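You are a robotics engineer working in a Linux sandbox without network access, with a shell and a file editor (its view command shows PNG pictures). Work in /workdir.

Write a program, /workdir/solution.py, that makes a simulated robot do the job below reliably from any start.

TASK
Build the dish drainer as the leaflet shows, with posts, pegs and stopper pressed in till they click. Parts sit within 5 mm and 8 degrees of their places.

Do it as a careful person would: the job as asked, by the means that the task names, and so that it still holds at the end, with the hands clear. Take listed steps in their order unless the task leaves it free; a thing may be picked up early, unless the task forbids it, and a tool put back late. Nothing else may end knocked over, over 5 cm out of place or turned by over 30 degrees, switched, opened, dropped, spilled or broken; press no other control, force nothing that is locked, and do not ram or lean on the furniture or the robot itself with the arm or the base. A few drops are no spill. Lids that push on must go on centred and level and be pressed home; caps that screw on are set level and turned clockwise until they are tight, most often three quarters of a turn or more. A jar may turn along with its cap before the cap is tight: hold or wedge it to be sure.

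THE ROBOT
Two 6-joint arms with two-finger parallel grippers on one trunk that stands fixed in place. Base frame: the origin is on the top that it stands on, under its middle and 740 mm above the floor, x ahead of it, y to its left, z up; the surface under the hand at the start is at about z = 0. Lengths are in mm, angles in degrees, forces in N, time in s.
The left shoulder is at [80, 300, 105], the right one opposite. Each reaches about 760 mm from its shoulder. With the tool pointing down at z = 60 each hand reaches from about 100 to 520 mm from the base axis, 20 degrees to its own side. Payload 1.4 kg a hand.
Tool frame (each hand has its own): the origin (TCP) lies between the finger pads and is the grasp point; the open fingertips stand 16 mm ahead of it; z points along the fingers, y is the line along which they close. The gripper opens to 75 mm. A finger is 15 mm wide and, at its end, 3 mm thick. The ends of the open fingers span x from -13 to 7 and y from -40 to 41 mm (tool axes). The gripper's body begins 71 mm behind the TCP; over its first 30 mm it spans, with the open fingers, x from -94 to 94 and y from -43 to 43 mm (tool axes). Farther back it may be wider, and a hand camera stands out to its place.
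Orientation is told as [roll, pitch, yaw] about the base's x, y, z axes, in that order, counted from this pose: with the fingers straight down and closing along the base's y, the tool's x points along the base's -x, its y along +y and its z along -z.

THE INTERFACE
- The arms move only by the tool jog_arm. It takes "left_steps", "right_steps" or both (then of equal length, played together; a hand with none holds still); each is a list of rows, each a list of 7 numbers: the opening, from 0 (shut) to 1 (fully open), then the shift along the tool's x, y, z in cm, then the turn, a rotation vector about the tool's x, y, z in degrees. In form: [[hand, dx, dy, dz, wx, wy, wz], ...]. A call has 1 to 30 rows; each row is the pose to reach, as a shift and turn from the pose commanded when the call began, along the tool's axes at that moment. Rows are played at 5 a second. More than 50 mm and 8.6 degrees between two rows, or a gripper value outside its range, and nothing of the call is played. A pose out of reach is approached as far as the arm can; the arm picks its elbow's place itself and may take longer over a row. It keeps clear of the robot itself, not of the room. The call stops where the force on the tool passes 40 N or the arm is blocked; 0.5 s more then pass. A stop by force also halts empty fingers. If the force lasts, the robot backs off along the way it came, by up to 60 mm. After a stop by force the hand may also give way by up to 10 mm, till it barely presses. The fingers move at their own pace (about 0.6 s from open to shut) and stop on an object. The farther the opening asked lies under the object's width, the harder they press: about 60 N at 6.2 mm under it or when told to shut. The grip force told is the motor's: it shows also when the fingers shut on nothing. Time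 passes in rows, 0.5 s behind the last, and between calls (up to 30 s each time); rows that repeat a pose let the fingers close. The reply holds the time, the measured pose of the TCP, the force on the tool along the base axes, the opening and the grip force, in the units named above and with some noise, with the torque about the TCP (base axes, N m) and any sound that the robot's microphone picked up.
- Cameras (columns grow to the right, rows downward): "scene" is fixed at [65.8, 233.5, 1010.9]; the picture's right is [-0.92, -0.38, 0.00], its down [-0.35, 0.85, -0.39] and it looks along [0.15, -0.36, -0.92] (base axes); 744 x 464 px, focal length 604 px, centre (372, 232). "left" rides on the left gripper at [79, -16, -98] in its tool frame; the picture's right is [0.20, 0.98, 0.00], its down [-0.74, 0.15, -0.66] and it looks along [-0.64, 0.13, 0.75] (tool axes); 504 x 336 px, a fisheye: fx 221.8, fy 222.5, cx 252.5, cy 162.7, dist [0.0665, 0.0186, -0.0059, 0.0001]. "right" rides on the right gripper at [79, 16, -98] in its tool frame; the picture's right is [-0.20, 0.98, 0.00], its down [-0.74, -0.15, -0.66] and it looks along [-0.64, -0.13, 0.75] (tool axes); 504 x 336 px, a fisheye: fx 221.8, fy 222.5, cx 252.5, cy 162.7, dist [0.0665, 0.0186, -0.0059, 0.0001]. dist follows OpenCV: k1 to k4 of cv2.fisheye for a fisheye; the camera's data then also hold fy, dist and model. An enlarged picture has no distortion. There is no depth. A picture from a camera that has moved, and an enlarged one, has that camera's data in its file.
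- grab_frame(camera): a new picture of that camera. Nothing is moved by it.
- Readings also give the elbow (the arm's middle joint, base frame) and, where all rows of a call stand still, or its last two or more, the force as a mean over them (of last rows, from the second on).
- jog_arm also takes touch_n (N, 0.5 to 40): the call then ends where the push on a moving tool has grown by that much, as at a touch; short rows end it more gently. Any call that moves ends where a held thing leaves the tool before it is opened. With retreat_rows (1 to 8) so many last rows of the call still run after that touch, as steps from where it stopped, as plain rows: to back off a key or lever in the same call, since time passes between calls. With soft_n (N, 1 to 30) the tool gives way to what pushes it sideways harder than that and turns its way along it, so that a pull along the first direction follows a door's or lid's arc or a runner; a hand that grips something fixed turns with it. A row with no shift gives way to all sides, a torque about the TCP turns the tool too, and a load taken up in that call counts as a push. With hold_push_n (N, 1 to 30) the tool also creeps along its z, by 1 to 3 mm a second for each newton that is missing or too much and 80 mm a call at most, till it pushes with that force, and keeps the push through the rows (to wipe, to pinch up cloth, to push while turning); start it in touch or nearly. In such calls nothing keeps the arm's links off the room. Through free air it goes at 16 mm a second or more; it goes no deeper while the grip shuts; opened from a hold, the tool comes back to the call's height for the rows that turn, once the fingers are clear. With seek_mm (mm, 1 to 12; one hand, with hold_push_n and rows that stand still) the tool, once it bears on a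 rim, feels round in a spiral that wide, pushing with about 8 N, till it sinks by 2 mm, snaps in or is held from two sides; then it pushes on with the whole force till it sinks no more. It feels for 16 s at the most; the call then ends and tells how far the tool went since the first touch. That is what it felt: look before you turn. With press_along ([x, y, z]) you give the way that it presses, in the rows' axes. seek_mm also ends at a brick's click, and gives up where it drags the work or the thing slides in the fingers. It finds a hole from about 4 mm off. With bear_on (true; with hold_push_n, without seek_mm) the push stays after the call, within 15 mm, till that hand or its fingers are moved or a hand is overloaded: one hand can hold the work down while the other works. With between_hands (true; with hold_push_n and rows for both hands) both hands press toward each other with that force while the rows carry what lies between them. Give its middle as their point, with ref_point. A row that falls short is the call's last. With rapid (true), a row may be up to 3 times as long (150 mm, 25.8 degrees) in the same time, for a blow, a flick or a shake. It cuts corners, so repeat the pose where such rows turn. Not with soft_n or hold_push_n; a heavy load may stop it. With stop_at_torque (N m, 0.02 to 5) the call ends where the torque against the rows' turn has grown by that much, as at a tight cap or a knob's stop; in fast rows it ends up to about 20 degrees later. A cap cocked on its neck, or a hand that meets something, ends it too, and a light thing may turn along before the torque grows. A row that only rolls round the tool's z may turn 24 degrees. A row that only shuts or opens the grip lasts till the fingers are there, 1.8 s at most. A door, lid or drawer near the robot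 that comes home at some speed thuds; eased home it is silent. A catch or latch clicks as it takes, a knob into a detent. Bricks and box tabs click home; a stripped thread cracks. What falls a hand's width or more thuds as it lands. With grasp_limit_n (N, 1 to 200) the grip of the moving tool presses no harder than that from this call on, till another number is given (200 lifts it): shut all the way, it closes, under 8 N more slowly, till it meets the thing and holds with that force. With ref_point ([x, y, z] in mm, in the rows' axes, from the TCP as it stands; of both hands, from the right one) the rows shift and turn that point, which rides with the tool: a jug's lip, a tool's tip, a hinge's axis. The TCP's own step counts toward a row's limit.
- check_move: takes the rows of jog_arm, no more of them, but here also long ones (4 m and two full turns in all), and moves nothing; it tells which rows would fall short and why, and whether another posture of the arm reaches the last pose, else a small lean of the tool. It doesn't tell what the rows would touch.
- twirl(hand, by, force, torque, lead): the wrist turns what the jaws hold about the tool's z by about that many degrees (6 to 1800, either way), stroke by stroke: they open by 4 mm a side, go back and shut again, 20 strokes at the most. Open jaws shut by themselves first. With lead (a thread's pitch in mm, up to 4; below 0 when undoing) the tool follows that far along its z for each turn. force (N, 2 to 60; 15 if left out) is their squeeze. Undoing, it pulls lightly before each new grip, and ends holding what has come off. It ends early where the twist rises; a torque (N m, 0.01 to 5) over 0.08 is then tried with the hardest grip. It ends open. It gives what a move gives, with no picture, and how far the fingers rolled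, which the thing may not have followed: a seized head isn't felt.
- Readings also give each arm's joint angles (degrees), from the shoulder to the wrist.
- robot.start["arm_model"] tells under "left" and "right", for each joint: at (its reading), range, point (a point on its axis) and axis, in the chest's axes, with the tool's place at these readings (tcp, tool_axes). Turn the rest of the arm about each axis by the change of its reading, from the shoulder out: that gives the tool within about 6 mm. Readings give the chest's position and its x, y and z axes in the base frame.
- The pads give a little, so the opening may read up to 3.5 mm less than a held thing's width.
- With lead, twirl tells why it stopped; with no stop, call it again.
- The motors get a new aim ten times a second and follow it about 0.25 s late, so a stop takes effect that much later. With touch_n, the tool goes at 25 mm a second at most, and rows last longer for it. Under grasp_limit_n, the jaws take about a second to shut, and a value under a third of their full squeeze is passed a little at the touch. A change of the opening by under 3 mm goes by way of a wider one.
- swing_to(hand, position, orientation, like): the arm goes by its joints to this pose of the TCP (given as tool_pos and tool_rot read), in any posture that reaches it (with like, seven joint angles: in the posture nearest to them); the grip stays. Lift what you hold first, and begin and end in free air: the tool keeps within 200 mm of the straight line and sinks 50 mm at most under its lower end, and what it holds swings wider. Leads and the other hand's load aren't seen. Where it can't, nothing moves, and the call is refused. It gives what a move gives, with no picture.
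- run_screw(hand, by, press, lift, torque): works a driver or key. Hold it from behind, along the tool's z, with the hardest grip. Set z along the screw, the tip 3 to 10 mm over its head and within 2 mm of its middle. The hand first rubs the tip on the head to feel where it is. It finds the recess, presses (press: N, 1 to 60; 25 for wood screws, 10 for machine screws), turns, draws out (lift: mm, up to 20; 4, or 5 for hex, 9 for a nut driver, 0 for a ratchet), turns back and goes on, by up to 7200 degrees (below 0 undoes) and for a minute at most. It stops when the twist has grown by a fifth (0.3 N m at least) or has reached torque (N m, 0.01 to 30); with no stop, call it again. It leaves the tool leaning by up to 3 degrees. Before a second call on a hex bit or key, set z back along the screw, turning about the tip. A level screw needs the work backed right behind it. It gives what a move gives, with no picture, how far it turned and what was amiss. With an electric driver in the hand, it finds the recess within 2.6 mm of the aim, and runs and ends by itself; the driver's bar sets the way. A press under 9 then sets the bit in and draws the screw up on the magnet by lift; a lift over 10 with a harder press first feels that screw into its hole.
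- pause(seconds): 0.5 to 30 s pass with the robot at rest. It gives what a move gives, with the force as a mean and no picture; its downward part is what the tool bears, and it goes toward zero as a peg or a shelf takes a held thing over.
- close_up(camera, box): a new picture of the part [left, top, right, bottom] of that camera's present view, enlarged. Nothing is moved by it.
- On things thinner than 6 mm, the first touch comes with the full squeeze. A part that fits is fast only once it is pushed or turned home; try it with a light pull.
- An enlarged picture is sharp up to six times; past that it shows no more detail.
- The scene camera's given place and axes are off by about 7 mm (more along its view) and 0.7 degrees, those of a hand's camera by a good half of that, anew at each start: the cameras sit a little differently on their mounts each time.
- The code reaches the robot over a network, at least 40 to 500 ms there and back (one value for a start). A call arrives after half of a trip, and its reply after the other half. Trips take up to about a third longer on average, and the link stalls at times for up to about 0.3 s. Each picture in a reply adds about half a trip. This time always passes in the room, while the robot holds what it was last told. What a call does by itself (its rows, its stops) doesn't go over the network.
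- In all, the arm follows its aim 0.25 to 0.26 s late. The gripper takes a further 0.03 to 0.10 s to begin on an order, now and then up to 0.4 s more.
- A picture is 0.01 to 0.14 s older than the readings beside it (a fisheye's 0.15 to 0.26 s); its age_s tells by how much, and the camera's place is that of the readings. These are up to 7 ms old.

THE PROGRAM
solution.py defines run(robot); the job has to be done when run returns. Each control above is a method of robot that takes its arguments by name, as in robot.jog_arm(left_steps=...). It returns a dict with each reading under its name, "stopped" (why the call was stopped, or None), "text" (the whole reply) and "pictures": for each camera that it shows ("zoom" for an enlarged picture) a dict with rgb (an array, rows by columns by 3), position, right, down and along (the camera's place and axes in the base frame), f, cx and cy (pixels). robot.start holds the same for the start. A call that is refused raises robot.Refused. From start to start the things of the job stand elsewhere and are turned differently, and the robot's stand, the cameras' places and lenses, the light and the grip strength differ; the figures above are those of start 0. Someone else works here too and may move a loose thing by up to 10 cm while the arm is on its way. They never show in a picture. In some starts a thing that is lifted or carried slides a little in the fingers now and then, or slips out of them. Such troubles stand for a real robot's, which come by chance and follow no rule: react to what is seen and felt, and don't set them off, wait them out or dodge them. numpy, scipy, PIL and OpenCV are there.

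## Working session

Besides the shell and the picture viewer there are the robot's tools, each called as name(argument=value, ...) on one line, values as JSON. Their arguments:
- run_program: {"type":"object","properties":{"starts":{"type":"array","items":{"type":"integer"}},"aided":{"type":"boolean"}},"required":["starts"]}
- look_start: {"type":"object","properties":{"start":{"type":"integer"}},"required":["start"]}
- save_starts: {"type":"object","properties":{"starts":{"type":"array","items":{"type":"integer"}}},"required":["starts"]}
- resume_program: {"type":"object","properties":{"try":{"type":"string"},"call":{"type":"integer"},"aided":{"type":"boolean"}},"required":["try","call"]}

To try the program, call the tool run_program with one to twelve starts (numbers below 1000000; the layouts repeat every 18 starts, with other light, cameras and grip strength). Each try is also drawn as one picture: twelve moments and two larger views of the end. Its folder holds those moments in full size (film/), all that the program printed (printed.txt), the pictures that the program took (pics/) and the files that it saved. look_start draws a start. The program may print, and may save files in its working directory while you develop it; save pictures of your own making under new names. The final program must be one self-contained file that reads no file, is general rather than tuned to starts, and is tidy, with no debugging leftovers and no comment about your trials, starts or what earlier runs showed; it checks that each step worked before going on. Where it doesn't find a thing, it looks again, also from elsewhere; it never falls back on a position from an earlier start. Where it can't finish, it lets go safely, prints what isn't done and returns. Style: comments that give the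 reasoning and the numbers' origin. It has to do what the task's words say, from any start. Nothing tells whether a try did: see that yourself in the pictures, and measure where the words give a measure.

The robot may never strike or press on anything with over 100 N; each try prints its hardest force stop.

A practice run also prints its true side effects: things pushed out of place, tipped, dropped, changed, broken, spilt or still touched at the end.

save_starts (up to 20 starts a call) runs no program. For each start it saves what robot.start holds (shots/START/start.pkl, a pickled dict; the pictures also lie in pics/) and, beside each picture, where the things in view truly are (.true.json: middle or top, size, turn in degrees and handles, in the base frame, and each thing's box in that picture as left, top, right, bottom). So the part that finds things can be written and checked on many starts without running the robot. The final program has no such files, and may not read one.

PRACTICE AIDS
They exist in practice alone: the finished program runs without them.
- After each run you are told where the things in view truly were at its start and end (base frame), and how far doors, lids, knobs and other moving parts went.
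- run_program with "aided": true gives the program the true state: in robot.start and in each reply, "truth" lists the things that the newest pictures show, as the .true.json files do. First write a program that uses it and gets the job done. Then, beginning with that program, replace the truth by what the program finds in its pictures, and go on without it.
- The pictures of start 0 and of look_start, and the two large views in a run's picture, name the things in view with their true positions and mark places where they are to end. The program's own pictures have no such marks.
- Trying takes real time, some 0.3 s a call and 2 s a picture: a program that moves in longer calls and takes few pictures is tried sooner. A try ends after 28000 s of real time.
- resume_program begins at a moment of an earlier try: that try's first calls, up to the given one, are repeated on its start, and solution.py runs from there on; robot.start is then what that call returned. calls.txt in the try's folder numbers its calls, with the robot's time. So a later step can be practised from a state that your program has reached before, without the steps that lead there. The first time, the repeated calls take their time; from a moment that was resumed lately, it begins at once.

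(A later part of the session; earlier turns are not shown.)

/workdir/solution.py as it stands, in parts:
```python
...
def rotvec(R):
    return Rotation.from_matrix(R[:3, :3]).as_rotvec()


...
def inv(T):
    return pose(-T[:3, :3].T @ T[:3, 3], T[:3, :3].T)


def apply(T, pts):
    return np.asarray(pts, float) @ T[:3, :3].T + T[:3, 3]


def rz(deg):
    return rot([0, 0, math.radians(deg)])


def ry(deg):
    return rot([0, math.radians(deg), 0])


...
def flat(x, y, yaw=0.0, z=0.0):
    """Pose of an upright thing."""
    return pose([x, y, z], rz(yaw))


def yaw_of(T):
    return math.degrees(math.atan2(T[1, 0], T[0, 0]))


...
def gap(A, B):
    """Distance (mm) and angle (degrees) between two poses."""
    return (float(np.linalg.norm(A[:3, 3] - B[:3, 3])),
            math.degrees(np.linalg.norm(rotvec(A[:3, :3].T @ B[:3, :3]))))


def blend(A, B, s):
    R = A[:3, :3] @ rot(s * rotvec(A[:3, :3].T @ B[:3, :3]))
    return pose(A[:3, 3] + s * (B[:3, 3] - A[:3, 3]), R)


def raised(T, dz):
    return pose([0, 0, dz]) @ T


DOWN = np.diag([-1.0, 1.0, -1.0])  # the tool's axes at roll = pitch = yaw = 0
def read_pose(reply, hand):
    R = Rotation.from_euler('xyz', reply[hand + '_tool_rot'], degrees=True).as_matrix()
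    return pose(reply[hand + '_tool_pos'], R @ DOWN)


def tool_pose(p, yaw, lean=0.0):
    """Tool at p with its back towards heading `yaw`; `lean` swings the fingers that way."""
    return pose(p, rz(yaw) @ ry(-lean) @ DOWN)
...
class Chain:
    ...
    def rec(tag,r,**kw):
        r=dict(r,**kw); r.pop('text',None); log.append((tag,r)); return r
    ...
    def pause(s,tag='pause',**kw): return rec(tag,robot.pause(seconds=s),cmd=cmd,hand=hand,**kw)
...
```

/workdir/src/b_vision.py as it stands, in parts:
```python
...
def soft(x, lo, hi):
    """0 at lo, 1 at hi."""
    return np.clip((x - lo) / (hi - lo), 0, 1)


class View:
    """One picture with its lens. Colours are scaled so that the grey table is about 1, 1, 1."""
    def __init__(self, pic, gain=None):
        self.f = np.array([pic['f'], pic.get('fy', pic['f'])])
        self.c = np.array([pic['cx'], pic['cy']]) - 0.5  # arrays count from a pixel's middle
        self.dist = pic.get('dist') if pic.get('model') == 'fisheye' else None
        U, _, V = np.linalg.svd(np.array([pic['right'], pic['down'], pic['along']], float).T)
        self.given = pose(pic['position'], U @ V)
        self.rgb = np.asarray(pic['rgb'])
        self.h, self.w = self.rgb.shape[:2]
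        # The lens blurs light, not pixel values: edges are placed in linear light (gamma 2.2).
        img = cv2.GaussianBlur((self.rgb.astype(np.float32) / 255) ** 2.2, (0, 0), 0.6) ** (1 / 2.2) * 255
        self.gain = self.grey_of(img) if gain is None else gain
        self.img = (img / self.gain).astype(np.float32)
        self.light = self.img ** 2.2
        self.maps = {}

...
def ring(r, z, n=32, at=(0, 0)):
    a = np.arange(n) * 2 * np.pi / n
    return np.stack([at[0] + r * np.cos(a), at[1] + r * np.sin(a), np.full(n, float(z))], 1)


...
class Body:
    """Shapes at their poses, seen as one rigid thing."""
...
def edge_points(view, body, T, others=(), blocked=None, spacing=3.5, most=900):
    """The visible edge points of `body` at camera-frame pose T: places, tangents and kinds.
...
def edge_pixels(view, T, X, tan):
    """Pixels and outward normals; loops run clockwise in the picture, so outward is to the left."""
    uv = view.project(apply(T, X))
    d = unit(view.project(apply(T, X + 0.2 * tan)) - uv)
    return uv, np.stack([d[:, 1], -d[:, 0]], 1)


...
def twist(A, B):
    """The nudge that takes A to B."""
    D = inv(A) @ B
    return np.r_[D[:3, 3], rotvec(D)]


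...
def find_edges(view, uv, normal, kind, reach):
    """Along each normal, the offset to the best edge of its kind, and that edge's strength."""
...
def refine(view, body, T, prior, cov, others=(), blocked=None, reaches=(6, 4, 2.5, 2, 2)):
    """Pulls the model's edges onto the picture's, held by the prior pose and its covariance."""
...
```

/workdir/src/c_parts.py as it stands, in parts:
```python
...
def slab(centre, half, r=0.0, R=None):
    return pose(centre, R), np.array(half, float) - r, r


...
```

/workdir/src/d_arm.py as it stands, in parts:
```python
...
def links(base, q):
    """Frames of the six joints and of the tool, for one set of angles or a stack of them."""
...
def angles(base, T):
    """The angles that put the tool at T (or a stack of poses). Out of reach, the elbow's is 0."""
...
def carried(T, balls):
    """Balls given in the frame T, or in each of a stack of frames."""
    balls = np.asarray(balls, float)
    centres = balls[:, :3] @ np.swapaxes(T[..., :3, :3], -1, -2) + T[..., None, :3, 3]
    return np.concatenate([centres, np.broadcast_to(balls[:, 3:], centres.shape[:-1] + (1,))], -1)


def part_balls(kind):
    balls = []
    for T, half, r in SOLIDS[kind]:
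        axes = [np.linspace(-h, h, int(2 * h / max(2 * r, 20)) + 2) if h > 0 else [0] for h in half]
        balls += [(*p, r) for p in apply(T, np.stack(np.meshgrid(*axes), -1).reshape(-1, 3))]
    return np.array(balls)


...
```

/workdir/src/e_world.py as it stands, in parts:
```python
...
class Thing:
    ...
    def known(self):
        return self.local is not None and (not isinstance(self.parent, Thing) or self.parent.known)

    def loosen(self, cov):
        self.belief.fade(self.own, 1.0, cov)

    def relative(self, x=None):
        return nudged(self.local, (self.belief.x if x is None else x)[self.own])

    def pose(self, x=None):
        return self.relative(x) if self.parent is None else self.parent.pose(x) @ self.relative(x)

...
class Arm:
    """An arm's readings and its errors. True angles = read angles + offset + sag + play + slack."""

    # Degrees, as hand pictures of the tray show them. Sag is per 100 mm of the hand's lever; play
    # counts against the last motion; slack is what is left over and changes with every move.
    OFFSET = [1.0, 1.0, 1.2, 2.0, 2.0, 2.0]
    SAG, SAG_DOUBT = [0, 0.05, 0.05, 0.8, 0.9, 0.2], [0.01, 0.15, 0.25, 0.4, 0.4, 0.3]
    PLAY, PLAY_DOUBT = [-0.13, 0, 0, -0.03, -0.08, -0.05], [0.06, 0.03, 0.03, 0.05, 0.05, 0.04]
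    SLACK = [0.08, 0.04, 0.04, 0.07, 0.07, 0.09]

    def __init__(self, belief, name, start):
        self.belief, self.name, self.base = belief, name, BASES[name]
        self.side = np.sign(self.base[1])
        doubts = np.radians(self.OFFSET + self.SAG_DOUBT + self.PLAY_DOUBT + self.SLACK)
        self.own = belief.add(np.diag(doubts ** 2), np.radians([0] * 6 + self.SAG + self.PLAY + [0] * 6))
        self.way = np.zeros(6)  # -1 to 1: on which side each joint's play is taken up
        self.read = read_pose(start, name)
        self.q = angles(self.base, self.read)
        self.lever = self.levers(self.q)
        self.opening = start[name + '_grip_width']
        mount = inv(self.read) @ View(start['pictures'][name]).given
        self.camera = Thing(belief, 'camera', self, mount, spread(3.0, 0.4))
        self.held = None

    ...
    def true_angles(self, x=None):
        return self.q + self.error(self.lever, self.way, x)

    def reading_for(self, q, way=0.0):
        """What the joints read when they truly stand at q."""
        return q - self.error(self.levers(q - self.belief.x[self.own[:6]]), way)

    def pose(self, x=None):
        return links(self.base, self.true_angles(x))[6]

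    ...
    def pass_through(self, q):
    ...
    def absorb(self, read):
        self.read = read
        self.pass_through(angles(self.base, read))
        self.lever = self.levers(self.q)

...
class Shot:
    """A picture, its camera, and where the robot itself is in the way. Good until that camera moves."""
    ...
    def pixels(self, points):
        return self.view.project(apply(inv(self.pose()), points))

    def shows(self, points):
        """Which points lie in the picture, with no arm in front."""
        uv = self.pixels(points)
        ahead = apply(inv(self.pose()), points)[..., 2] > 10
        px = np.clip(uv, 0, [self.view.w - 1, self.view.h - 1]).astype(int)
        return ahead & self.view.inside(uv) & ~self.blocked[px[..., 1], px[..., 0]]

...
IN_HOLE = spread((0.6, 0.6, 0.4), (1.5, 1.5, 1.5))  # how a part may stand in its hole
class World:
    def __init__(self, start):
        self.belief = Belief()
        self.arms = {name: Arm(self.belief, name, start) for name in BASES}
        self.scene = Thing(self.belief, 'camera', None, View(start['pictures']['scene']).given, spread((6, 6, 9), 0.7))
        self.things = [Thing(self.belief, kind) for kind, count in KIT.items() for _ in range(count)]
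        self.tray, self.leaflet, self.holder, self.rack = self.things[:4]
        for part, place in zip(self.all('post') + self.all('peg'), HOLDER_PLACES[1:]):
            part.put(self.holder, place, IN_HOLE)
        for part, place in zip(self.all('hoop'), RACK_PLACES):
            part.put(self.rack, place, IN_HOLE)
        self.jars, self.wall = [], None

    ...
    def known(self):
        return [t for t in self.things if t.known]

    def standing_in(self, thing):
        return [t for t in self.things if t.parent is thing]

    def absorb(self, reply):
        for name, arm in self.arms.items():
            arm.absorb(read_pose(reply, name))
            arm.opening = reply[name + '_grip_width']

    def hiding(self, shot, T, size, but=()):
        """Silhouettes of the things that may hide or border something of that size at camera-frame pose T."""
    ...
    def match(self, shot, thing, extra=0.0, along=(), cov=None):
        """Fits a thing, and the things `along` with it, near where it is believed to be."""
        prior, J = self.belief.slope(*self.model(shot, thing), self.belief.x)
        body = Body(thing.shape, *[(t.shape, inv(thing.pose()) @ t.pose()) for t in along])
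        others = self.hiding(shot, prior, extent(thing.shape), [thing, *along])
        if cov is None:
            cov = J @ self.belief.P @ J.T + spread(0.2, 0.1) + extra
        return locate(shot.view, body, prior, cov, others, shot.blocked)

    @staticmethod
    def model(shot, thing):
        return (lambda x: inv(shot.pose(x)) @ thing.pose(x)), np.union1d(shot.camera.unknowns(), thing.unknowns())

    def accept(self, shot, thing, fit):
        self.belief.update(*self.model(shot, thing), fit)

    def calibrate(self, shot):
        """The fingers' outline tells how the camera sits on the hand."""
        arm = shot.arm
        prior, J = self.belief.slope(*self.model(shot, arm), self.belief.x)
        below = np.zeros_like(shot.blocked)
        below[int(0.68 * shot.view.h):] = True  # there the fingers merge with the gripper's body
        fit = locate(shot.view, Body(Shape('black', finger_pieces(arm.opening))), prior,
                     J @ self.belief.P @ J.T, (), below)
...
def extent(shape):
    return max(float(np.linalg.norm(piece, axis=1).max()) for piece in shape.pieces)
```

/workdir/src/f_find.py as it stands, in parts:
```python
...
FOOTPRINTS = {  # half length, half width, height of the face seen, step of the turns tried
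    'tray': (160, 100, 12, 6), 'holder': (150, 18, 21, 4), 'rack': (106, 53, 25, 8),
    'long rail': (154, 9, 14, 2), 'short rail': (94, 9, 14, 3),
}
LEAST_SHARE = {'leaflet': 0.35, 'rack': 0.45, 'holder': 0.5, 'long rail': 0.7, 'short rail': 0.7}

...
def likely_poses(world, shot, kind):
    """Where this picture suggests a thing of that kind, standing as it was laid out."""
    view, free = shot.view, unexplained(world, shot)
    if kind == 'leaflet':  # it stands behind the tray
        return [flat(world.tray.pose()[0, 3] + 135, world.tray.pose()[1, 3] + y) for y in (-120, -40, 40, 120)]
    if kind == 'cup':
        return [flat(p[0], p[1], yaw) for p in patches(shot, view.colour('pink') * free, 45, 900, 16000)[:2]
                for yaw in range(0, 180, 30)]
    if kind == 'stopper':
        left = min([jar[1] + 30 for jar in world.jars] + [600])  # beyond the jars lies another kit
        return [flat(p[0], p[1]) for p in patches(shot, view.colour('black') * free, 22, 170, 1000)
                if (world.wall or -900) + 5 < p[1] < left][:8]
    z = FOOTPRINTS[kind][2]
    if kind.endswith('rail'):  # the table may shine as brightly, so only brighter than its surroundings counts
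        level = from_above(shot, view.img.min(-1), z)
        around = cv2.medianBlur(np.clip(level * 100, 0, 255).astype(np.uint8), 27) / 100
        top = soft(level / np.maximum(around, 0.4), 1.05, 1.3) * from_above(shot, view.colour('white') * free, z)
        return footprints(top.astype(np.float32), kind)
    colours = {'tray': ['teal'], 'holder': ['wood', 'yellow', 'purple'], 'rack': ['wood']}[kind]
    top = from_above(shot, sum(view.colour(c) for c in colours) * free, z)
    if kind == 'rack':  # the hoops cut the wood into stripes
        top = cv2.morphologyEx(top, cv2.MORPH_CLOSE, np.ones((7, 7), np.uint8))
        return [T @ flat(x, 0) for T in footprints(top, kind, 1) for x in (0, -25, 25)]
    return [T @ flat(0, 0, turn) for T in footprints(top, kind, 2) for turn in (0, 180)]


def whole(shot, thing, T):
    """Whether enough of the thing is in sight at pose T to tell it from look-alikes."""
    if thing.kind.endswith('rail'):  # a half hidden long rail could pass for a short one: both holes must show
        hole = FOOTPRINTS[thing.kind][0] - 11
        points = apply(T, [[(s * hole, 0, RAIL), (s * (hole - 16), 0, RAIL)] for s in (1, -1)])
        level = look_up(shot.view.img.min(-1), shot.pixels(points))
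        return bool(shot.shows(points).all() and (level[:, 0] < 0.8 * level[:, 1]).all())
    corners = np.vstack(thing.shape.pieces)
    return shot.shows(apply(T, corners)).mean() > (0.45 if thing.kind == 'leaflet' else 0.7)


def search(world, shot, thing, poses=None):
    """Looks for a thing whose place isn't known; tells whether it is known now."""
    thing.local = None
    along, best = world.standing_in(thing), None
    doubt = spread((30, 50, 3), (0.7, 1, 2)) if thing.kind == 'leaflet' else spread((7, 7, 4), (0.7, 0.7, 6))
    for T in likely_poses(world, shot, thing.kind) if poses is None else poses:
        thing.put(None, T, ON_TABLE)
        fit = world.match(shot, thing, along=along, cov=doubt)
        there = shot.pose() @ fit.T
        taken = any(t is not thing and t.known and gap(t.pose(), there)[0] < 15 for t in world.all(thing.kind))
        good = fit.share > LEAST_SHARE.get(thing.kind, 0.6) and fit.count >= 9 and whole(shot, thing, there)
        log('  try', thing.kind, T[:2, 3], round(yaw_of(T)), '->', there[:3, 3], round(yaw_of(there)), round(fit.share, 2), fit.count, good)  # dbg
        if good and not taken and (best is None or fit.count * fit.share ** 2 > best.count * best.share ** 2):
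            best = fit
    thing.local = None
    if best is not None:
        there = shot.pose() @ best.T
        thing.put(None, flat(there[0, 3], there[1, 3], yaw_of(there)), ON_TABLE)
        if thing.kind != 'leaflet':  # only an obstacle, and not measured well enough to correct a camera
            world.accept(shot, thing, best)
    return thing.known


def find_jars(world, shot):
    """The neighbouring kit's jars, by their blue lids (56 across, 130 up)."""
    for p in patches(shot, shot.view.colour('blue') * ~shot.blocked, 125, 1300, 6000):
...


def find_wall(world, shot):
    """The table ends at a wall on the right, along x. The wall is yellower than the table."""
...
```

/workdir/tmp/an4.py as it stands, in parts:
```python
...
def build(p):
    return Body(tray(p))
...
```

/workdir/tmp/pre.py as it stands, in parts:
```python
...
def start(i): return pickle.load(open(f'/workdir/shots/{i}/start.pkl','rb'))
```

View /workdir/tmp/a.png

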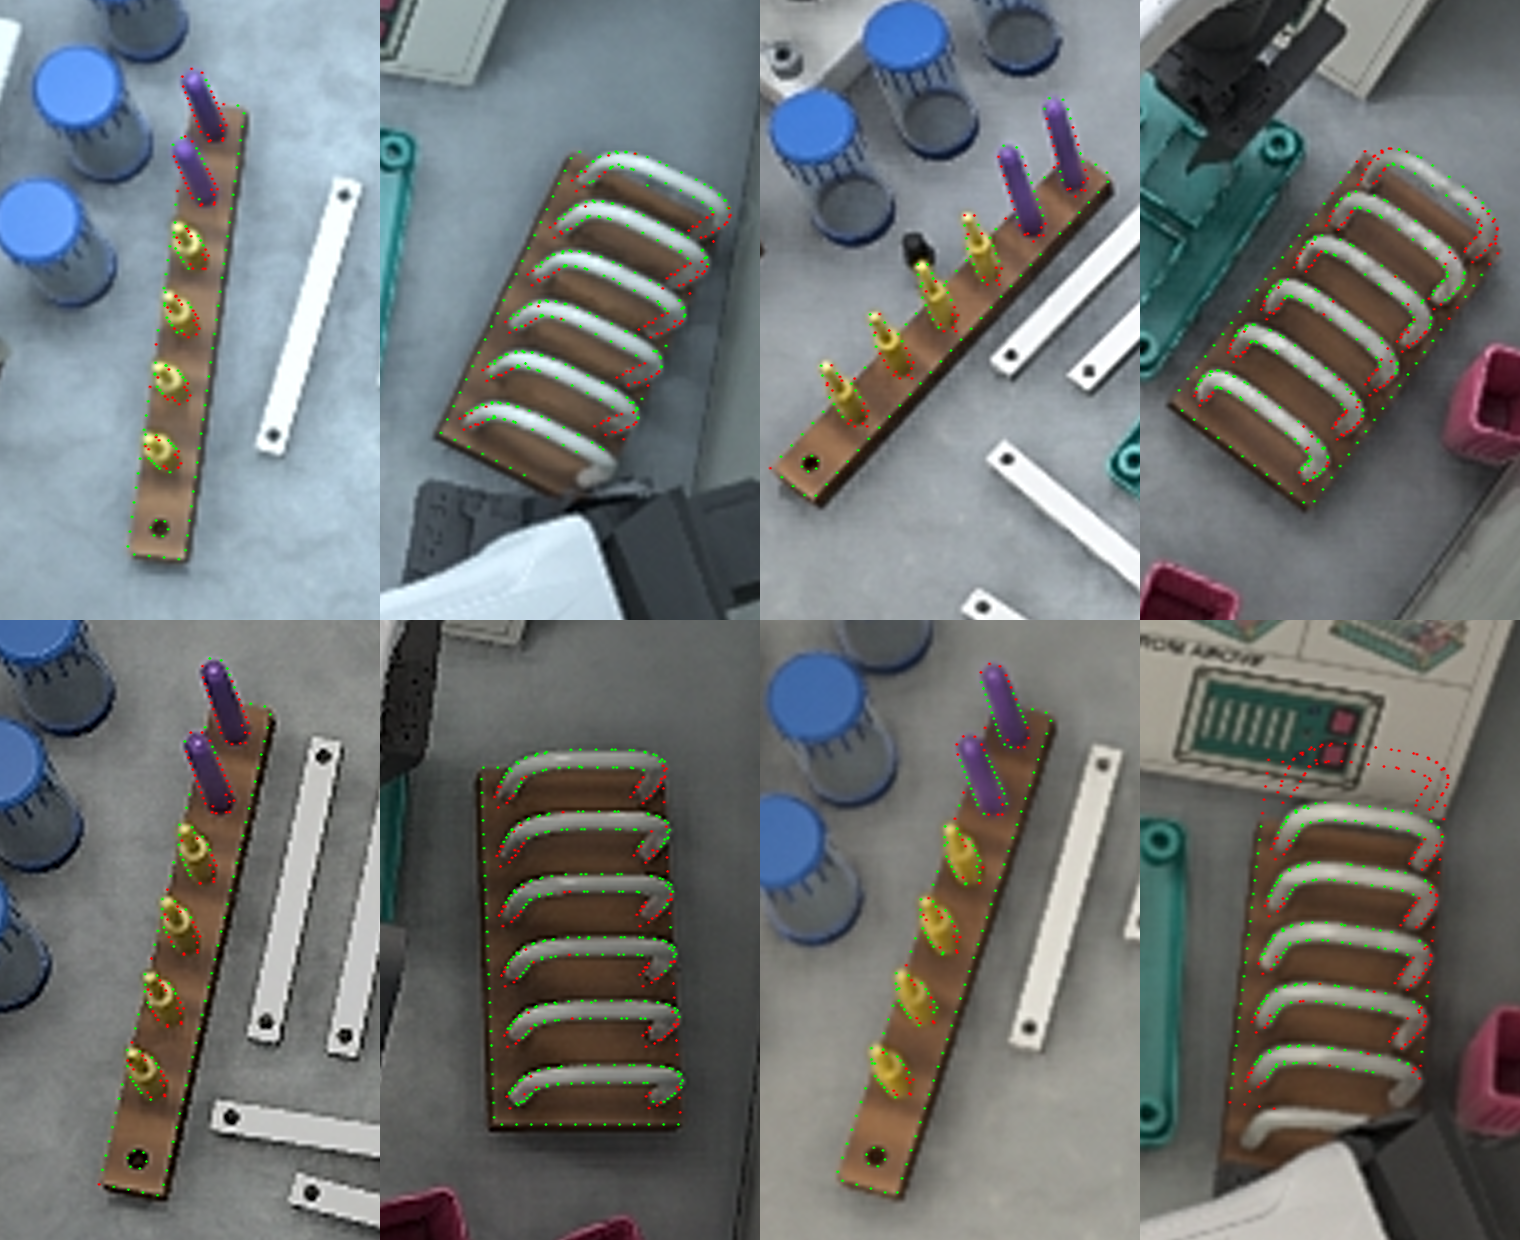

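```bash
cd /workdir; df -h /workdir | tail -1; python3 - <<'E'
s=open('src/f_find.py').read()
s=s.replace("LEAST_SHARE = {'leaflet': 0.35, 'rack': 0.45, 'holder': 0.5,","LEAST_SHARE = {'leaflet': 0.5, 'rack': 0.45, 'holder': 0.42,")
s=s.replace("for x in (0, -25, 25)]","for x in (0, -30, 30)]")
s=s.replace('''def whole(shot, thing, T):''','''def whole(world, shot, thing, T):''')
s=s.replace('''    corners = np.vstack(thing.shape.pieces)
    return shot.shows(apply(T, corners)).mean() > (0.45 if thing.kind == 'leaflet' else 0.7)
''','''    for part in world.standing_in(thing):  # a row of like parts also fits when it is off by one
        S = inv(shot.pose()) @ T @ part.relative()
        fit = refine(shot.view, Body(part.shape), S, S, IN_HOLE, (), shot.blocked, (2, 2))
        if fit.share < 0.2:
            return False
    corners = np.vstack(thing.shape.pieces)
    return shot.shows(apply(T, corners)).mean() > (0.2 if thing.kind == 'leaflet' else 0.7)
''')
s=s.replace("fit.count >= 9 and whole(shot, thing, there)","fit.count >= 9 and whole(world, shot, thing, there)")
open('src/f_find.py','w').write(s)
E
cat > src/g_plan.py <<'E'


# ---------------------------------------------------------------- planning

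FAR = 40.0  # gaps wider than this don't matter


def solid_gaps(balls, solids):
    gaps = np.full(len(balls), FAR)
    for T, half, r in solids:
        d = np.abs((balls[:, :3] - T[:3, 3]) @ T[:3, :3]) - half
        gaps = np.minimum(gaps, np.linalg.norm(np.maximum(d, 0), axis=1) + np.minimum(d.max(1), 0) - r - balls[:, 3])
    return gaps


def placed(kind, T):
    return [(T @ S, half, r) for S, half, r in SOLIDS[kind]]


class Room:
    """All that one arm has to keep clear of, as groups of solids."""

    def __init__(self, world, arm, but=(), also=(), other_arm=True):
        self.arm = arm
        things = [t for t in world.known() if t not in but and t.parent is not arm]
        other = next(a for a in world.arms.values() if a is not arm)
        groups = [placed(t.kind, t.pose()) for t in things] + [placed(kind, T) for kind, T in also]
        groups += [MAST, FEET[other.name]]
        if other_arm:
            balls = np.vstack(other.balls(other.true_angles(), other.opening))
            groups.append([slab(b[:3], [b[3] + 15] * 3, b[3] + 15) for b in balls[balls[:, 3] > 12]])
        if world.jars:  # the jars, and beyond them the rest of that kit with its leaflet
            edge = min(jar[1] for jar in world.jars)
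            groups += [[rod((x, y, 0), (x, y, 108), 35), slab((x, y, 120), (31, 31, 16), 12)] for x, y, _ in world.jars]
            groups.append([slab((420, edge + 330, 0), (280, 300, 140)), slab((640, edge + 300, 0), (110, 300, 270))])
        groups.append([slab((0, (world.wall or -440) - 94, 0), (2000, 100, 2000))])
        groups.append([slab((780, 0, 0), (100, 2000, 2000))])  # the back wall, nowhere nearer than 680
        self.groups = groups
        self.bounds = []
        for solids in groups:
            reach = np.array([[T[:3, 3] + s * (np.abs(T[:3, :3]) @ half + r) for s in (-1, 1)] for T, half, r in solids])
            self.bounds.append((reach[:, 0].min(0) - FAR, reach[:, 1].max(0) + FAR))

    def gaps(self, q, opening, load=None):
        """For each posture: the gap to each group, to the arm's own foot and upper arm, and to the table."""
        hand, limbs = self.arm.balls(q, opening)
        frames = links(self.arm.base, q)
        if load is not None:
            hand = np.concatenate([hand, carried(frames[6], load)], 1)
        balls = np.concatenate([hand, limbs], 1).reshape(-1, 4)
        low, high = (balls[:, :3] - balls[:, 3:]).T, (balls[:, :3] + balls[:, 3:]).T
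        columns = []
        for solids, (lo, hi) in zip(self.groups, self.bounds):
            near = np.flatnonzero((low[2] < hi[2]) & (high[0] > lo[0]) & (low[0] < hi[0]) & (high[1] > lo[1]) & (low[1] < hi[1]))
            gaps = np.full(len(balls), FAR)
            if len(near):
                gaps[near] = solid_gaps(balls[near], solids)
            columns.append(gaps.reshape(len(q), -1).min(1))
        columns.append(solid_gaps(hand.reshape(-1, 4), FEET[self.arm.name]).reshape(len(q), -1).min(1))
        up = (hand[..., :3] - frames[1][:, None, :3, 3]) @ frames[1][:, :3, :3]
        up[..., 2] -= np.clip(up[..., 2], 0, UPPER)
        columns.append((np.linalg.norm(up, axis=-1) - hand[..., 3] - 42).min(1))
        columns.append((hand[..., 2] - hand[..., 3]).min(1))
        return np.minimum(np.stack(columns, 1), FAR)

    def leeway(self, q):
        return leeway(q - self.arm.belief.x[self.arm.own[:6]])

    def route(self, start, goal, opening, load=None):
        """Joint angles from start to goal with the gap at each; straight if that is free, else over via points."""
        ends = np.array([start, goal])
        end_gaps = self.gaps(ends, opening, load).min(1)
        end_points = links(self.arm.base, ends)[6][:, :3, 3]

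        def leg(a, b, step):
            q = np.linspace(a, b, int(sweep(self.arm.base, a, b) / step) + 2)
            gaps = self.gaps(q, opening, load).min(1)
            away = np.linalg.norm(links(self.arm.base, q)[6][:, None, :3, 3] - end_points, axis=-1)
            # Near an end that is itself tight, it is enough for the gap to grow.
            return q, gaps, (gaps - np.minimum((end_gaps + 0.12 * away).min(1) - 1.5, 22)).min()

        rng = np.random.default_rng(0)
        tries = [[]]
        for k in range(400):  # raising the shoulder or the elbow lifts the hand
            size = math.radians(3 + k / 8)
            lifts = [-size * rng.uniform([0, -0.3, -0.5, 0, 0, 0], [0, 1.3, 1.3, 0, 0, 0])
                     + size * rng.normal(size=6) * [0.2, 0, 0, 0.4, 0.3, 0.5] * (k % 2) for _ in range(2)]
            shares = rng.uniform(0, 0.3, 2) * (k % 3 == 0)
            vias = [start + shares[0] * (goal - start) + lifts[0], goal + shares[1] * (start - goal) + lifts[1]]
            tries.append([np.clip(v, JOINT_LOW + 0.1, JOINT_HIGH - 0.1) for v in vias])
        best = None
        for vias in tries:
            stops = [start, *vias, goal]
            worst = 0.0
            for a, b in zip(stops, stops[1:]):
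                worst = min(worst, leg(a, b, 14)[2])
                if best and worst <= best[0]:
                    break
            else:
                best = worst, stops
            if best[0] >= 0:
                break
        legs = [leg(a, b, 5)[:2] for a, b in zip(best[1], best[1][1:])]
        least = min(gaps.min() for _, gaps in legs)
        log('  route', len(legs), round(best[0], 1), round(least, 1), end_gaps)  # dbg
        return legs if least > min(end_gaps.min() - 1.5, 6) else None


def sweep(base, a, b):
    """About how far, in mm, the hand's parts travel from posture a to b."""
    T = links(base, np.linspace(a, b, 4))[6]
    shift = np.linalg.norm(np.diff(T[:, :3, 3], axis=0), axis=1).sum()
    return max(shift, 160 * np.abs(b - a).max())


class Grasp:
    """The tool's pose in the part's frame, the part's width there, and how much less it is liked."""

    def __init__(self, G, width, cost, spare=6.0):
        self.G, self.width, self.cost, self.opening = G, width, cost, min(width + 2 * spare, 75.0)


def grasps(kind):
    found = []
    if kind in ('post', 'peg', 'stopper'):
        for height in {'post': (44,), 'peg': (50, 68, 86), 'stopper': (33,)}[kind]:
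            found += [Grasp(tool_pose((0, 0, height), 0, lean), 16, (abs(lean - 12) / 18) ** 2)
                      for lean in (-20, -10, 0, 10, 20, 28, 35, 42, 50)]
    elif kind == 'hoop':  # across the top bar, about which the hand may also roll
        for y, z, rolls in ((0, 77, (0, 15, -15, 30, -30, 42, -42)), (-30, 72, (0,)), (30, 72, (0,))):
            found += [Grasp(pose((0, y, z), ry(roll)) @ tool_pose((0, 0, 0), 90, lean), 10,
                            (abs(lean - 5) / 25) ** 2 + (roll / 25) ** 2 + abs(y) / 30, 4.5)
                      for roll in rolls for lean in (-30, -15, 0, 10, 20, 30, 40)]
    elif kind == 'cup':  # round the whole cup, or pinching one wall
        for yaw, half in ((0, 27), (90, 23)):
            for lean in (-30, -15, 0, 12, 24, 35, 45):
                cost = (abs(lean - 8) / 25) ** 2
                found.append(Grasp(tool_pose((0, 0, 74), yaw, lean), 2 * half, cost))
                found += [Grasp(flat(0, 0, yaw) @ tool_pose((0, s * (half - 1.5), 80), 0, lean), 2.5, cost + 1.5, 7)
                          for s in (1, -1)]
    else:  # the camera sees about 80 mm along the rail, so the hole on its side should be that near
        hole = FOOTPRINTS[kind][0] - 11
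        for x in np.arange(-hole + 28, hole - 27, 14):
            for lean in (-30, -15, 0, 12, 24, 35, 45):
                z = 3 + 16 * math.cos(math.radians(lean)) + 6 * abs(math.sin(math.radians(lean)))
                cost = (lean / 30) ** 2 + (x / 90) ** 2 + soft(x + hole, 70, 100) * 1.5
                found.append(Grasp(tool_pose((x, 0, z), 0, lean), 18, cost, 4.0))
    return found


def spins(kind):
    """The turns after which a part looks the same."""
    return [flat(0, 0, a) for a in range(0, 360, 15 if kind in ('post', 'peg', 'stopper') else 180)]


BACK_OFF = 42.0  # along the tool's axis, before gripping and after letting go
LIFTS = {'hoop': 26.0, 'post': 26.0, 'peg': 26.0, 'stopper': 26.0, 'cup': 24.0}


def crowding(gaps, want=10.0):
    """A cost for narrow gaps; the last column is the table, which fingertips may come close to."""
    gaps = gaps + np.eye(gaps.shape[1])[-1] * 8
    return np.where(gaps.min(1) < 0, np.inf, 6 * (np.maximum(1 - gaps / want, 0) ** 2).sum(1))


def rate(world, arm, part, T, options, lift):
    """For each grasp: the cost of handling the part at pose T, and the best of its like poses."""
    same = np.array([T @ S for S in spins(part.kind)])
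    room = Room(world, arm, [part], other_arm=False)
    costs = np.full((len(options), len(same)), np.inf)
    own = placed(part.kind, T)
    for k, grasp in enumerate(options):
        at = same @ grasp.G
        steps = [at, at @ pose((0, 0, -BACK_OFF / 2)), at @ pose((0, 0, -BACK_OFF)), raised(at, lift / 2), raised(at, lift)]
        q = angles(arm.base, np.array(steps))
        room_left = room.leeway(q).min(0)
        ok = np.flatnonzero(room_left > 4)
        if not len(ok):
            continue
        cost = 3 * soft(room_left[ok], 18, 4) ** 2 + ((q[0, ok, 4:] / [0.8, 1.6]) ** 2).sum(1)
        keep = np.argsort(cost)[:12]
        ok, cost = ok[keep], cost[keep]
        empty = q[:3, ok].reshape(-1, 6)
        gaps = room.gaps(empty, grasp.opening)
        itself = solid_gaps(arm.balls(empty, grasp.opening)[0].reshape(-1, 4), own).reshape(3, len(ok), -1).min((0, 2))
        gaps = gaps.reshape(3, len(ok), -1).min(0)
        gaps = np.minimum(gaps, room.gaps(q[3, ok], grasp.width))
        gaps = np.minimum(gaps, room.gaps(q[4, ok], grasp.width, carried(inv(grasp.G), part_balls(part.kind))) + 4)
        costs[k, ok] = np.where(itself > 1, cost + crowding(gaps), np.inf)
    return costs.min(1), same[costs.argmin(1)]


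class Plan:
    """One arm takes a part from the pose `start` to the pose `goal` with one grasp."""

    def __init__(self, cost, arm, grasp, start, goal):
        self.cost, self.arm, self.grasp, self.start, self.goal = cost, arm, grasp, start, goal


def plan_transfer(world, part, start, goal, lifts):
    """The cheapest plan over both arms and all grasps, or None."""
    best = None
    for arm in world.arms.values():
        options = grasps(part.kind)
        taking, starts = rate(world, arm, part, start, options, lifts[0])
        able = np.flatnonzero(np.isfinite(taking))
        if not len(able):
            continue
        putting, goals = rate(world, arm, part, goal, [options[k] for k in able], lifts[1])
        total = taking[able] + putting + [options[k].cost for k in able]
        k = int(total.argmin())
        if np.isfinite(total[k]) and (best is None or total[k] < best.cost):
            best = Plan(float(total[k]), arm, options[able[k]], starts[able[k]], goals[k])
    return best
E
cat > src/h_hand.py <<'E'


# ---------------------------------------------------------------- moving a hand

class Trouble(Exception):
    """A step didn't work; the text says why."""


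class Hand:
    """Drives one arm to true poses, making up for its errors and for the friction in its joints."""

    def __init__(self, robot, world, name):
        self.robot, self.world, self.name, self.arm = robot, world, name, world.arms[name]
        self.command = self.arm.read   # rows count from the commanded pose, so it is kept track of
        self.grip = self.arm.opening
        # A joint comes to rest short of its command by bias + way * band; both are learnt on the way.
        self.way, self.bias = np.zeros(6), np.zeros(6)
        self.band = np.radians([0.12, 0.2, 0.25, 0.4, 0.38, 0.65])
        self.reply = None

    def call(self, control, **args):
        self.reply = getattr(self.robot, control)(**args)
        self.world.absorb(self.reply)
        return self.reply

    def reading(self, name):
        return self.reply[self.name + '_' + name]

    def play(self, poses, **options):
        """Plays commanded poses as rows; returns why the robot stopped, or None."""
        for k in range(0, len(poses), 30):
            steps = [inv(self.command) @ T for T in poses[k:k + 30]]
            rows = [[self.grip / 75, *(D[:3, 3] / 10), *np.degrees(rotvec(D))] for D in steps]
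            reply = self.call('jog_arm', **{self.name + '_steps': np.array(rows).tolist()}, **options)
            self.command = self.command @ steps[-1]
            if reply['stopped']:
                log('  STOP', reply['stopped'])  # dbg
                self.command = self.arm.read
                return reply['stopped']
        return None

    def anchor(self):
        """After a contact the commanded pose is unknown; a swing on the spot sets it anew."""
        T = self.arm.read
        try:
            self.call('swing_to', hand=self.name, position=T[:3, 3].tolist(),
                      orientation=Rotation.from_matrix(T[:3, :3] @ DOWN).as_euler('xyz', degrees=True).tolist())
        except self.robot.Refused as why:
            log('  swing refused', why)  # dbg
        self.command = T

    def follow(self, path, rest=6, **options):
        """Goes through true postures, one a row, and comes to rest at the last."""
        arm, poses, goals = self.arm, [], []
        last, moved = arm.true_angles(), np.zeros(6, bool)
        for q in path:
            going = np.abs(q - last) > math.radians(0.03)
            self.way, last, moved = np.where(going, np.sign(q - last), self.way), np.where(going, q, last), moved | going
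            goals.append(arm.reading_for(q, self.way))
            aim = goals[-1] + self.bias + self.way * self.band
            T = links(arm.base, aim)[6]
            before = poses[-1] if poses else self.command
            shift, turn = gap(before, T)
            n = int(max(shift / 45, turn / 8)) + 1  # a row may be 50 mm and 8.6 degrees
            poses += [blend(before, T, (k + 1) / n) for k in range(n)]
        if len(goals) > 2:
            arm.pass_through(goals[len(goals) // 2])
            arm.pass_through(goals[-2] - self.way * math.radians(0.2) * moved)
        stopped = self.play(poses + poses[-1:] * rest, **options)
        if not stopped and rest >= 4:
            surprise = np.clip(goals[-1] - arm.q, -0.01, 0.01) * moved
            self.bias += 0.45 * surprise
            self.band = np.clip(self.band + 0.25 * self.way * surprise, 0.0005, 0.025)
            log('   lag', np.degrees(goals[-1] - arm.q), self.way * moved, 'band', np.degrees(self.band), 'bias', np.degrees(self.bias))  # dbg
        return stopped

    def line(self, T, step=8.0, rest=6, **options):
        """Moves the tool straight to the true pose T."""
        now = self.arm.pose()
        shift, turn = gap(now, T)
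        n = int(max(shift, 3 * turn) / step) + 1
        path = angles(self.arm.base, np.array([blend(now, T, (k + 1) / n) for k in range(n)]))
        if leeway(self.arm.reading_for(path)).min() < -3:
            raise Trouble('out of reach')
        return self.follow(path, rest, **options)

    def load(self):
        part = self.arm.held
        return None if part is None else carried(part.relative(), part_balls(part.kind))

    def travel(self, goal, rest=8):
        """Moves to the true posture `goal` round all that is in the way, more slowly where it is tight."""
        arm = self.arm
        legs = Room(self.world, arm).route(arm.true_angles(), goal, max(self.grip, arm.opening), self.load())
        if legs is None:
            raise Trouble('no free way for the %s arm' % self.name)
        path = []
        for q, gaps in legs:
            T = links(arm.base, q)[6]
            pace = np.clip(0.9 * np.array([gaps[max(k - 6, 0):k + 8].min() for k in range(len(q))]), 10, 36)
            rows = [max(d / v, a / 7, 60 * np.abs(b).max() / 8)
                    for (d, a), v, b in zip(map(gap, T, T[1:]), pace, np.diff(q, axis=0))]
            clock = np.r_[0, np.cumsum(rows)]
            ticks = np.linspace(0, clock[-1], int(clock[-1]) + 2)[1:]
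            path += list(np.stack([np.interp(ticks, clock, q[:, j]) for j in range(6)], 1))
            path += path[-1:] * (2 if gaps[-1] < FAR else 0)  # the arm trails its command and would cut the corner
        return self.follow(path, rest)

    def fingers(self, opening, rows=4, **options):
        self.grip = opening
        return self.play([self.command] * rows, **options)
E
cat > src/i_job.py <<'E'


# ---------------------------------------------------------------- the job

class Job:
    def __init__(self, robot):
        self.robot, self.world = robot, World(robot.start)
        self.hands = {name: Hand(robot, self.world, name) for name in BASES}

    # ---- looking

    def look(self, camera):
        pic = self.robot.grab_frame(camera=camera)['pictures'][camera]
        arm = self.world.arms.get(camera)
        if arm:  # the arm may have crept on since its last reading
            arm.absorb(View.placed(pic) @ inv(arm.camera.local))
        shot = Shot(self.world, camera, pic)
        keep(self, shot, pic)  # dbg
        return shot

    def zoom(self, shot, points, least=70):
        """A close-up round these points of a picture just taken."""
        uv = shot.pixels(points)
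        half = np.maximum(np.ptp(uv, axis=0) / 2 + 8, least / 2)
        middle = (uv.max(0) + uv.min(0)) / 2
        box = np.clip(np.r_[middle - half, middle + half], 0, [shot.view.w, shot.view.h] * 2)
        pic = self.robot.close_up(camera=shot.name, box=[int(v) for v in box])['pictures']['zoom']
        close = Shot(self.world, shot.name, pic, shot)
        keep(self, close, pic)  # dbg
        return close

    def observe(self, shot, thing, least=0.5, wider=None, along=()):
        """Corrects the belief by the thing's edges; `wider` is how far it may have strayed meanwhile."""
        world = self.world
        fit = world.match(shot, thing, along=along)
        if wider is not None and fit.share < 0.8:
            other = world.match(shot, thing, wider, along)
            if other.share > max(fit.share + 0.12, least) and other.count > fit.count:
                thing.loosen(wider)
                fit = other
        before = inv(shot.pose()) @ thing.pose()  # dbg
        good = fit.share > least and fit.count >= 12
        if good:
            world.accept(shot, thing, fit)
        log('  see', shot.name, thing.kind, round(fit.share, 2), fit.count, twist(before, fit.T) * [1, 1, 1, 57, 57, 57], thing.pose()[:3, 3], good)  # dbg
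        return fit if good else None

    def take_stock(self, shot):
        """Corrects the known things by this picture, and looks for the others in it."""
        world = self.world
        for thing in world.things[:11]:
            if thing.known and thing is not world.leaflet:
                if shot.shows(apply(thing.pose(), np.vstack(thing.shape.pieces))).mean() > 0.4:
                    self.observe(shot, thing, along=world.standing_in(thing))
        for thing in world.things[:11]:
            if thing.kind == 'stopper':
                find_jars(world, shot)
                if shot.name == 'scene':
                    find_wall(world, shot)
            needs = {'leaflet': world.tray, 'stopper': world.leaflet, 'short rail': world.leaflet}.get(thing.kind)
            if not thing.known and (needs is None or needs.known):
                search(world, shot, thing)
        show(self, shot)  # dbg

    def missing(self):
        return [t.kind for t in self.world.things[:11] if not t.known]

    def overlook(self, name, heading, r=250.0, z=230.0, lean=18.0):
        """Holds a hand high over the table, its camera looking outward along `heading`."""
        hand = self.hands[name]
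        q = angles(hand.arm.base, pose(hand.arm.base, rz(heading)) @ tool_pose((r, 0, z), 0, lean))
        room = Room(self.world, hand.arm)
        if room.gaps(q[None], 75).min() < 25:
            return False
        hand.travel(q)
        return True

    def survey(self):
        world = self.world
        for name in BASES:
            world.calibrate(Shot(world, name, self.robot.start['pictures'][name]))
        find_wall(world, Shot(world, 'scene', self.robot.start['pictures']['scene']))
        for hand in self.hands.values():  # up and back, before anything is known of what stands round the hands
            arm = hand.arm
            hand.line(raised(arm.pose(), 25), rest=0)
            heading = math.degrees(arm.q[0])
            hand.line(pose(arm.base, rz(heading)) @ tool_pose((280, 0, 230), 0, 20), 20, 0)
            hand.anchor()
        self.overlook('left', 25)
        self.overlook('right', 50)
        self.take_stock(self.look('scene'))
        self.take_stock(self.look('right'))
        for name, heading in (('right', 10), ('left', -25), ('right', -30), ('right', -70), ('left', 25)):
            if self.overlook(name, heading):
                self.take_stock(self.look(name))
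                if self.missing():
                    self.take_stock(self.look('scene'))
        log('missing', self.missing(), world.wall, world.jars)  # dbg
E
python3 - <<'E'
s=open('/workdir/src/b_vision.py').read()
s=s.replace('''        U, _, V = np.linalg.svd(np.array([pic['right'], pic['down'], pic['along']], float).T)
        self.given = pose(pic['position'], U @ V)
''','''        self.given = self.placed(pic)
''')
s=s.replace('''    @staticmethod
    def grey_of''','''    @staticmethod
    def placed(pic):
        U, _, V = np.linalg.svd(np.array([pic['right'], pic['down'], pic['along']], float).T)
        return pose(pic['position'], U @ V)

    @staticmethod
    def grey_of''')
open('/workdir/src/b_vision.py','w').write(s)
s=open('/workdir/src/e_world.py').read()
s=s.replace("View(start['pictures'][name]).given","View.placed(start['pictures'][name])").replace("View(start['pictures']['scene']).given","View.placed(start['pictures']['scene'])")
open('/workdir/src/e_world.py','w').write(s)
E
cat > tmp/harness.py <<'E'


# ---- development harness (not in the final program)
import pickle, sys, types, os, time, io
np.set_printoptions(precision=2, suppress=True, linewidth=220)
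_mod = types.ModuleType('sol'); sys.modules['sol'] = _mod
for _k, _v in list(globals().items()):
    if isinstance(_v, type) and _v.__module__ == __name__: _v.__module__ = 'sol'; setattr(_mod, _k, _v)
LOG = []; N = dict(calls=0, shots=0, t0=time.time(), f=None)
def log(*a):
    if N['f'] is None: N['f'] = open('log.txt', 'w')
    print('[%d %.0f]' % (N['calls'], time.time() - N['t0']), *a, file=N['f'], flush=True)
class P(pickle.Pickler):
    def persistent_id(self, o):
        if isinstance(o, Spy): return 'robot'
        if isinstance(o, Shape):
            for k, v in SHAPES.items():
                if v is o: return k
class U(pickle.Unpickler):
    robot = None
    def persistent_load(self, k): return U.robot if k == 'robot' else SHAPES[k]
def dump(o, path):
    with open(path, 'wb') as f: P(f).dump(o)
def undump(path): return U(open(path, 'rb')).load()
class Spy:
    def __init__(s, robot): s.r = robot; s.start = robot.start; s.Refused = robot.Refused; s.rec = []
    def __getattr__(s, k):
        f = getattr(s.r, k)
        def g(**a):
            N['calls'] += 1; t = time.time(); r = f(**a)
            s.rec.append((N['calls'], k, a, {x: y for x, y in r.items() if x != 'pictures'}, time.time() - t))
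            if k == 'jog_arm' and (len(a) > 1 or r['stopped']): log('  text', {x: y for x, y in a.items() if 'steps' not in x}, '|', brief(r['text']))
            return r
        return g
def brief(text):
    return ' / '.join(l for l in text.split('\n') if not l.startswith(('left_', 'right_', 'chest', 't:', 'left joints', 'right joints')))[:600]
def keep(job, shot, pic):
    N['shots'] += 1; shot.no = N['calls']; os.makedirs('st', exist_ok=True)
    if KEEP: dump((job.world, shot.name, pic, shot.view.gain, shot.aim), 'st/shot%04d.pkl' % N['calls'])
def show(job, shot):
    if KEEP: cv2.imwrite('st/fit%04d.jpg' % shot.no, draw(job.world, shot, 2)[..., ::-1])
def mark(job, name):
    os.makedirs('st', exist_ok=True); log('MARK', name); dump(job, 'st/job%04d.pkl' % N['calls'])
def overlay(view,body,T,others=(),blocked=None,s=2,img=None,col=None):
    X,tan,kind=edge_points(view,body,T,others,blocked)
    if img is None: img=cv2.resize(view.rgb,None,fx=s,fy=s,interpolation=cv2.INTER_CUBIC)
    if len(X)==0: return img
    uv,n=edge_pixels(view,T,X,tan); off,p=find_edges(view,uv,n,kind,2)
    for a,o,pp in zip(uv,off,p):
        c=col or ((0,255,0) if abs(o)<0.9 and pp>0.03 else (255,0,0))
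        cv2.circle(img,tuple(np.round(((a+0.5)*s-0.5)*16).astype(int)),12,c,-1,cv2.LINE_AA,4)
    return img
def draw(world,shot,s=1):
    im=cv2.resize(np.ascontiguousarray(shot.view.rgb),None,fx=s,fy=s,interpolation=cv2.INTER_CUBIC); back=inv(shot.pose())
    for t in world.known():
        T=back@t.pose()
        if T[2,3]>10: overlay(shot.view,Body(t.shape),T,world.hiding(shot,T,extent(t.shape),[t]),shot.blocked,s,im)
    for j in world.jars:
        cv2.polylines(im,[(shot.pixels(ring(28,j[2],at=j[:2]))*s).astype(np.int32)],True,(255,255,0))
    if world.wall: cv2.polylines(im,[(shot.pixels(np.linspace([-100,world.wall,0],[650,world.wall,0],20))*s).astype(np.int32)],False,(255,255,0))
    return im
KEEP = True
def run(robot):
    spy = Spy(robot); U.robot = spy
    try: main(spy)
    except Exception:
        import traceback; log(traceback.format_exc()); print(traceback.format_exc()[-600:])
    finally: pickle.dump(spy.rec, open('rec.pkl', 'wb'))
E
cat > build.sh <<'E'
#!/bin/bash
# build.sh MAIN : development build with the harness and an experiment's main()
cd /workdir; cat src/*.py tmp/harness.py "$1" > solution.py; python3 -m pyflakes solution.py 2>/dev/null | head; python3 -c "import ast;ast.parse(open('solution.py').read())"
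E
chmod +x build.sh; cat > tmp/m1.py <<'E'
def main(robot):
    job=Job(robot); job.survey(); mark(job,'surveyed')
    for h in BASES:
        r=robot.pause(seconds=3); p=robot.grab_frame(camera=h)['pictures'][h]; log(np.round(inv(read_pose(r,h))@View.placed(p),4).tolist(), np.round(job.world.arms[h].camera.local,4).tolist())
    for t in job.world.things[:11]:
        if t.known: log(t.kind,t.pose()[:3,3],yaw_of(t.pose()))
E
./build.sh tmp/m1.py
```

```text
/dev/vda        252G  1.7G   80G   3% /
```

run_program(starts=[0,5], aided=true)

```text
start 0: the program ran to its end; ended at 1 s after 1 calls; force stops 0; side effects: none; picture: runs/008_start0/film.png
truly, at the start (base frame, mm): drip tray middle [406.0, -110.0, 11.0], turned -93.0 degrees; plate hoop middle [303.0, -387.0, 47.0], turned 8.0 degrees; plate hoop middle [339.0, -382.0, 47.0], turned 8.0 degrees; plate hoop middle [375.0, -377.0, 47.0], turned 8.0 degrees; plate hoop middle [410.0, -372.0, 47.0], turned 8.0 degrees; plate hoop middle [446.0, -367.0, 47.0], turned 8.0 degrees; plate hoop middle [482.0, -362.0, 47.0], turned 8.0 degrees; cutlery cup middle [122.0, -25.0, 40.0], turned -28.0 degrees; cutlery cup middle [116.0, -112.0, 40.0], turned -62.0 degrees; long rail middle [231.0, -123.0, 7.0], turned -90.0 degrees; short rail middle [414.0, 89.0, 7.0], turned -6.0 degrees; long rail middle [267.0, -110.0, 7.0], turned -90.0 degrees; short rail middle [396.0, 134.0, 7.0], turned 0.0 degrees; corner post middle [230.0, 187.0, 50.0], turned 94.0 degrees; corner post middle [274.0, 190.0, 50.0], turned 94.0 degrees; corner post middle [318.0, 193.0, 50.0], turned 94.0 degrees
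truly, at the end (base frame, mm): drip tray middle [406.0, -110.0, 11.0], turned -93.0 degrees; plate hoop middle [303.0, -387.0, 47.0], turned 8.0 degrees; plate hoop middle [339.0, -382.0, 47.0], turned 8.0 degrees; plate hoop middle [375.0, -377.0, 47.0], turned 8.0 degrees; plate hoop middle [410.0, -372.0, 47.0], turned 8.0 degrees; plate hoop middle [446.0, -367.0, 47.0], turned 8.0 degrees; plate hoop middle [482.0, -362.0, 47.0], turned 8.0 degrees; cutlery cup middle [122.0, -25.0, 40.0], turned -28.0 degrees; cutlery cup middle [116.0, -112.0, 40.0], turned -62.0 degrees; long rail middle [231.0, -123.0, 7.0], turned -90.0 degrees; short rail middle [414.0, 89.0, 7.0], turned -6.0 degrees; long rail middle [267.0, -110.0, 7.0], turned -90.0 degrees; short rail middle [396.0, 134.0, 7.0], turned 0.0 degrees; corner post middle [230.0, 187.0, 50.0], turned 94.0 degrees; corner post middle [274.0, 190.0, 50.0], turned 94.0 degrees; corner post middle [318.0, 193.0, 50.0], turned 94.0 degrees
m', **{self.name + '_steps': np.array(rows).tolist()}, **options)
  File "solution.py", line 1370, in call
    self.reply = getattr(self.robot, control)(**args)
                 ~~~~~~~~~~~~~~~~~~~~~~~~~~~~^^^^^^^^
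  File "solution.py", line 1587, in g
    N['calls'] += 1; t = time.time(); r = f(**a)
                                          ~^^^^^
           ~~~~~~~~~~~~^^
Refused: 1.0013333333333332 is not a number from 0 to 1

start 5: the program ran to its end; ended at 64 s after 23 calls; force stops 0; side effects: none; picture: runs/008_start5/film.png
truly, at the start (base frame, mm): drip tray middle [363.0, -258.0, 11.0], turned -87.0 degrees; plate hoop middle [259.0, -548.0, 47.0], turned 4.0 degrees; plate hoop middle [295.0, -545.0, 47.0], turned 4.0 degrees; plate hoop middle [331.0, -542.0, 47.0], turned 4.0 degrees; plate hoop middle [367.0, -540.0, 47.0], turned 4.0 degrees; plate hoop middle [403.0, -537.0, 47.0], turned 4.0 degrees; cutlery cup middle [109.0, -523.0, 40.0], turned -21.0 degrees; long rail middle [151.0, -157.0, 7.0], turned 85.0 degrees; short rail middle [336.0, -54.0, 7.0], turned 2.0 degrees; long rail middle [210.0, -245.0, 7.0], turned -86.0 degrees; short rail middle [346.0, -16.0, 7.0], turned 0.0 degrees; corner post middle [298.0, 33.0, 50.0], turned 89.0 degrees; corner post middle [342.0, 33.0, 50.0], turned 89.0 degrees; corner post middle [386.0, 32.0, 50.0], turned 89.0 degrees; corner post middle [430.0, 32.0, 50.0], turned 89.0 degrees; glass peg middle [474.0, 31.0, 60.0], turned 89.0 degrees
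truly, at the end (base frame, mm): drip tray middle [363.0, -258.0, 11.0], turned -87.0 degrees; plate hoop middle [223.0, -551.0, 47.0], turned 4.0 degrees; plate hoop middle [259.0, -548.0, 47.0], turned 4.0 degrees; plate hoop middle [295.0, -545.0, 47.0], turned 4.0 degrees; plate hoop middle [331.0, -542.0, 47.0], turned 4.0 degrees; plate hoop middle [367.0, -540.0, 47.0], turned 4.0 degrees; plate hoop middle [403.0, -537.0, 47.0], turned 4.0 degrees; cutlery cup middle [109.0, -419.0, 40.0], turned 40.0 degrees; cutlery cup middle [109.0, -523.0, 40.0], turned -21.0 degrees; long rail middle [151.0, -157.0, 7.0], turned 85.0 degrees; short rail middle [336.0, -54.0, 7.0], turned 2.0 degrees; long rail middle [210.0, -245.0, 7.0], turned -86.0 degrees; short rail middle [346.0, -16.0, 7.0], turned 0.0 degrees; corner post middle [298.0, 33.0, 50.0], turned 89.0 degrees; corner post middle [342.0, 33.0, 50.0], turned 89.0 degrees; corner post middle [386.0, 32.0, 50.0], turned 89.0 degrees
```

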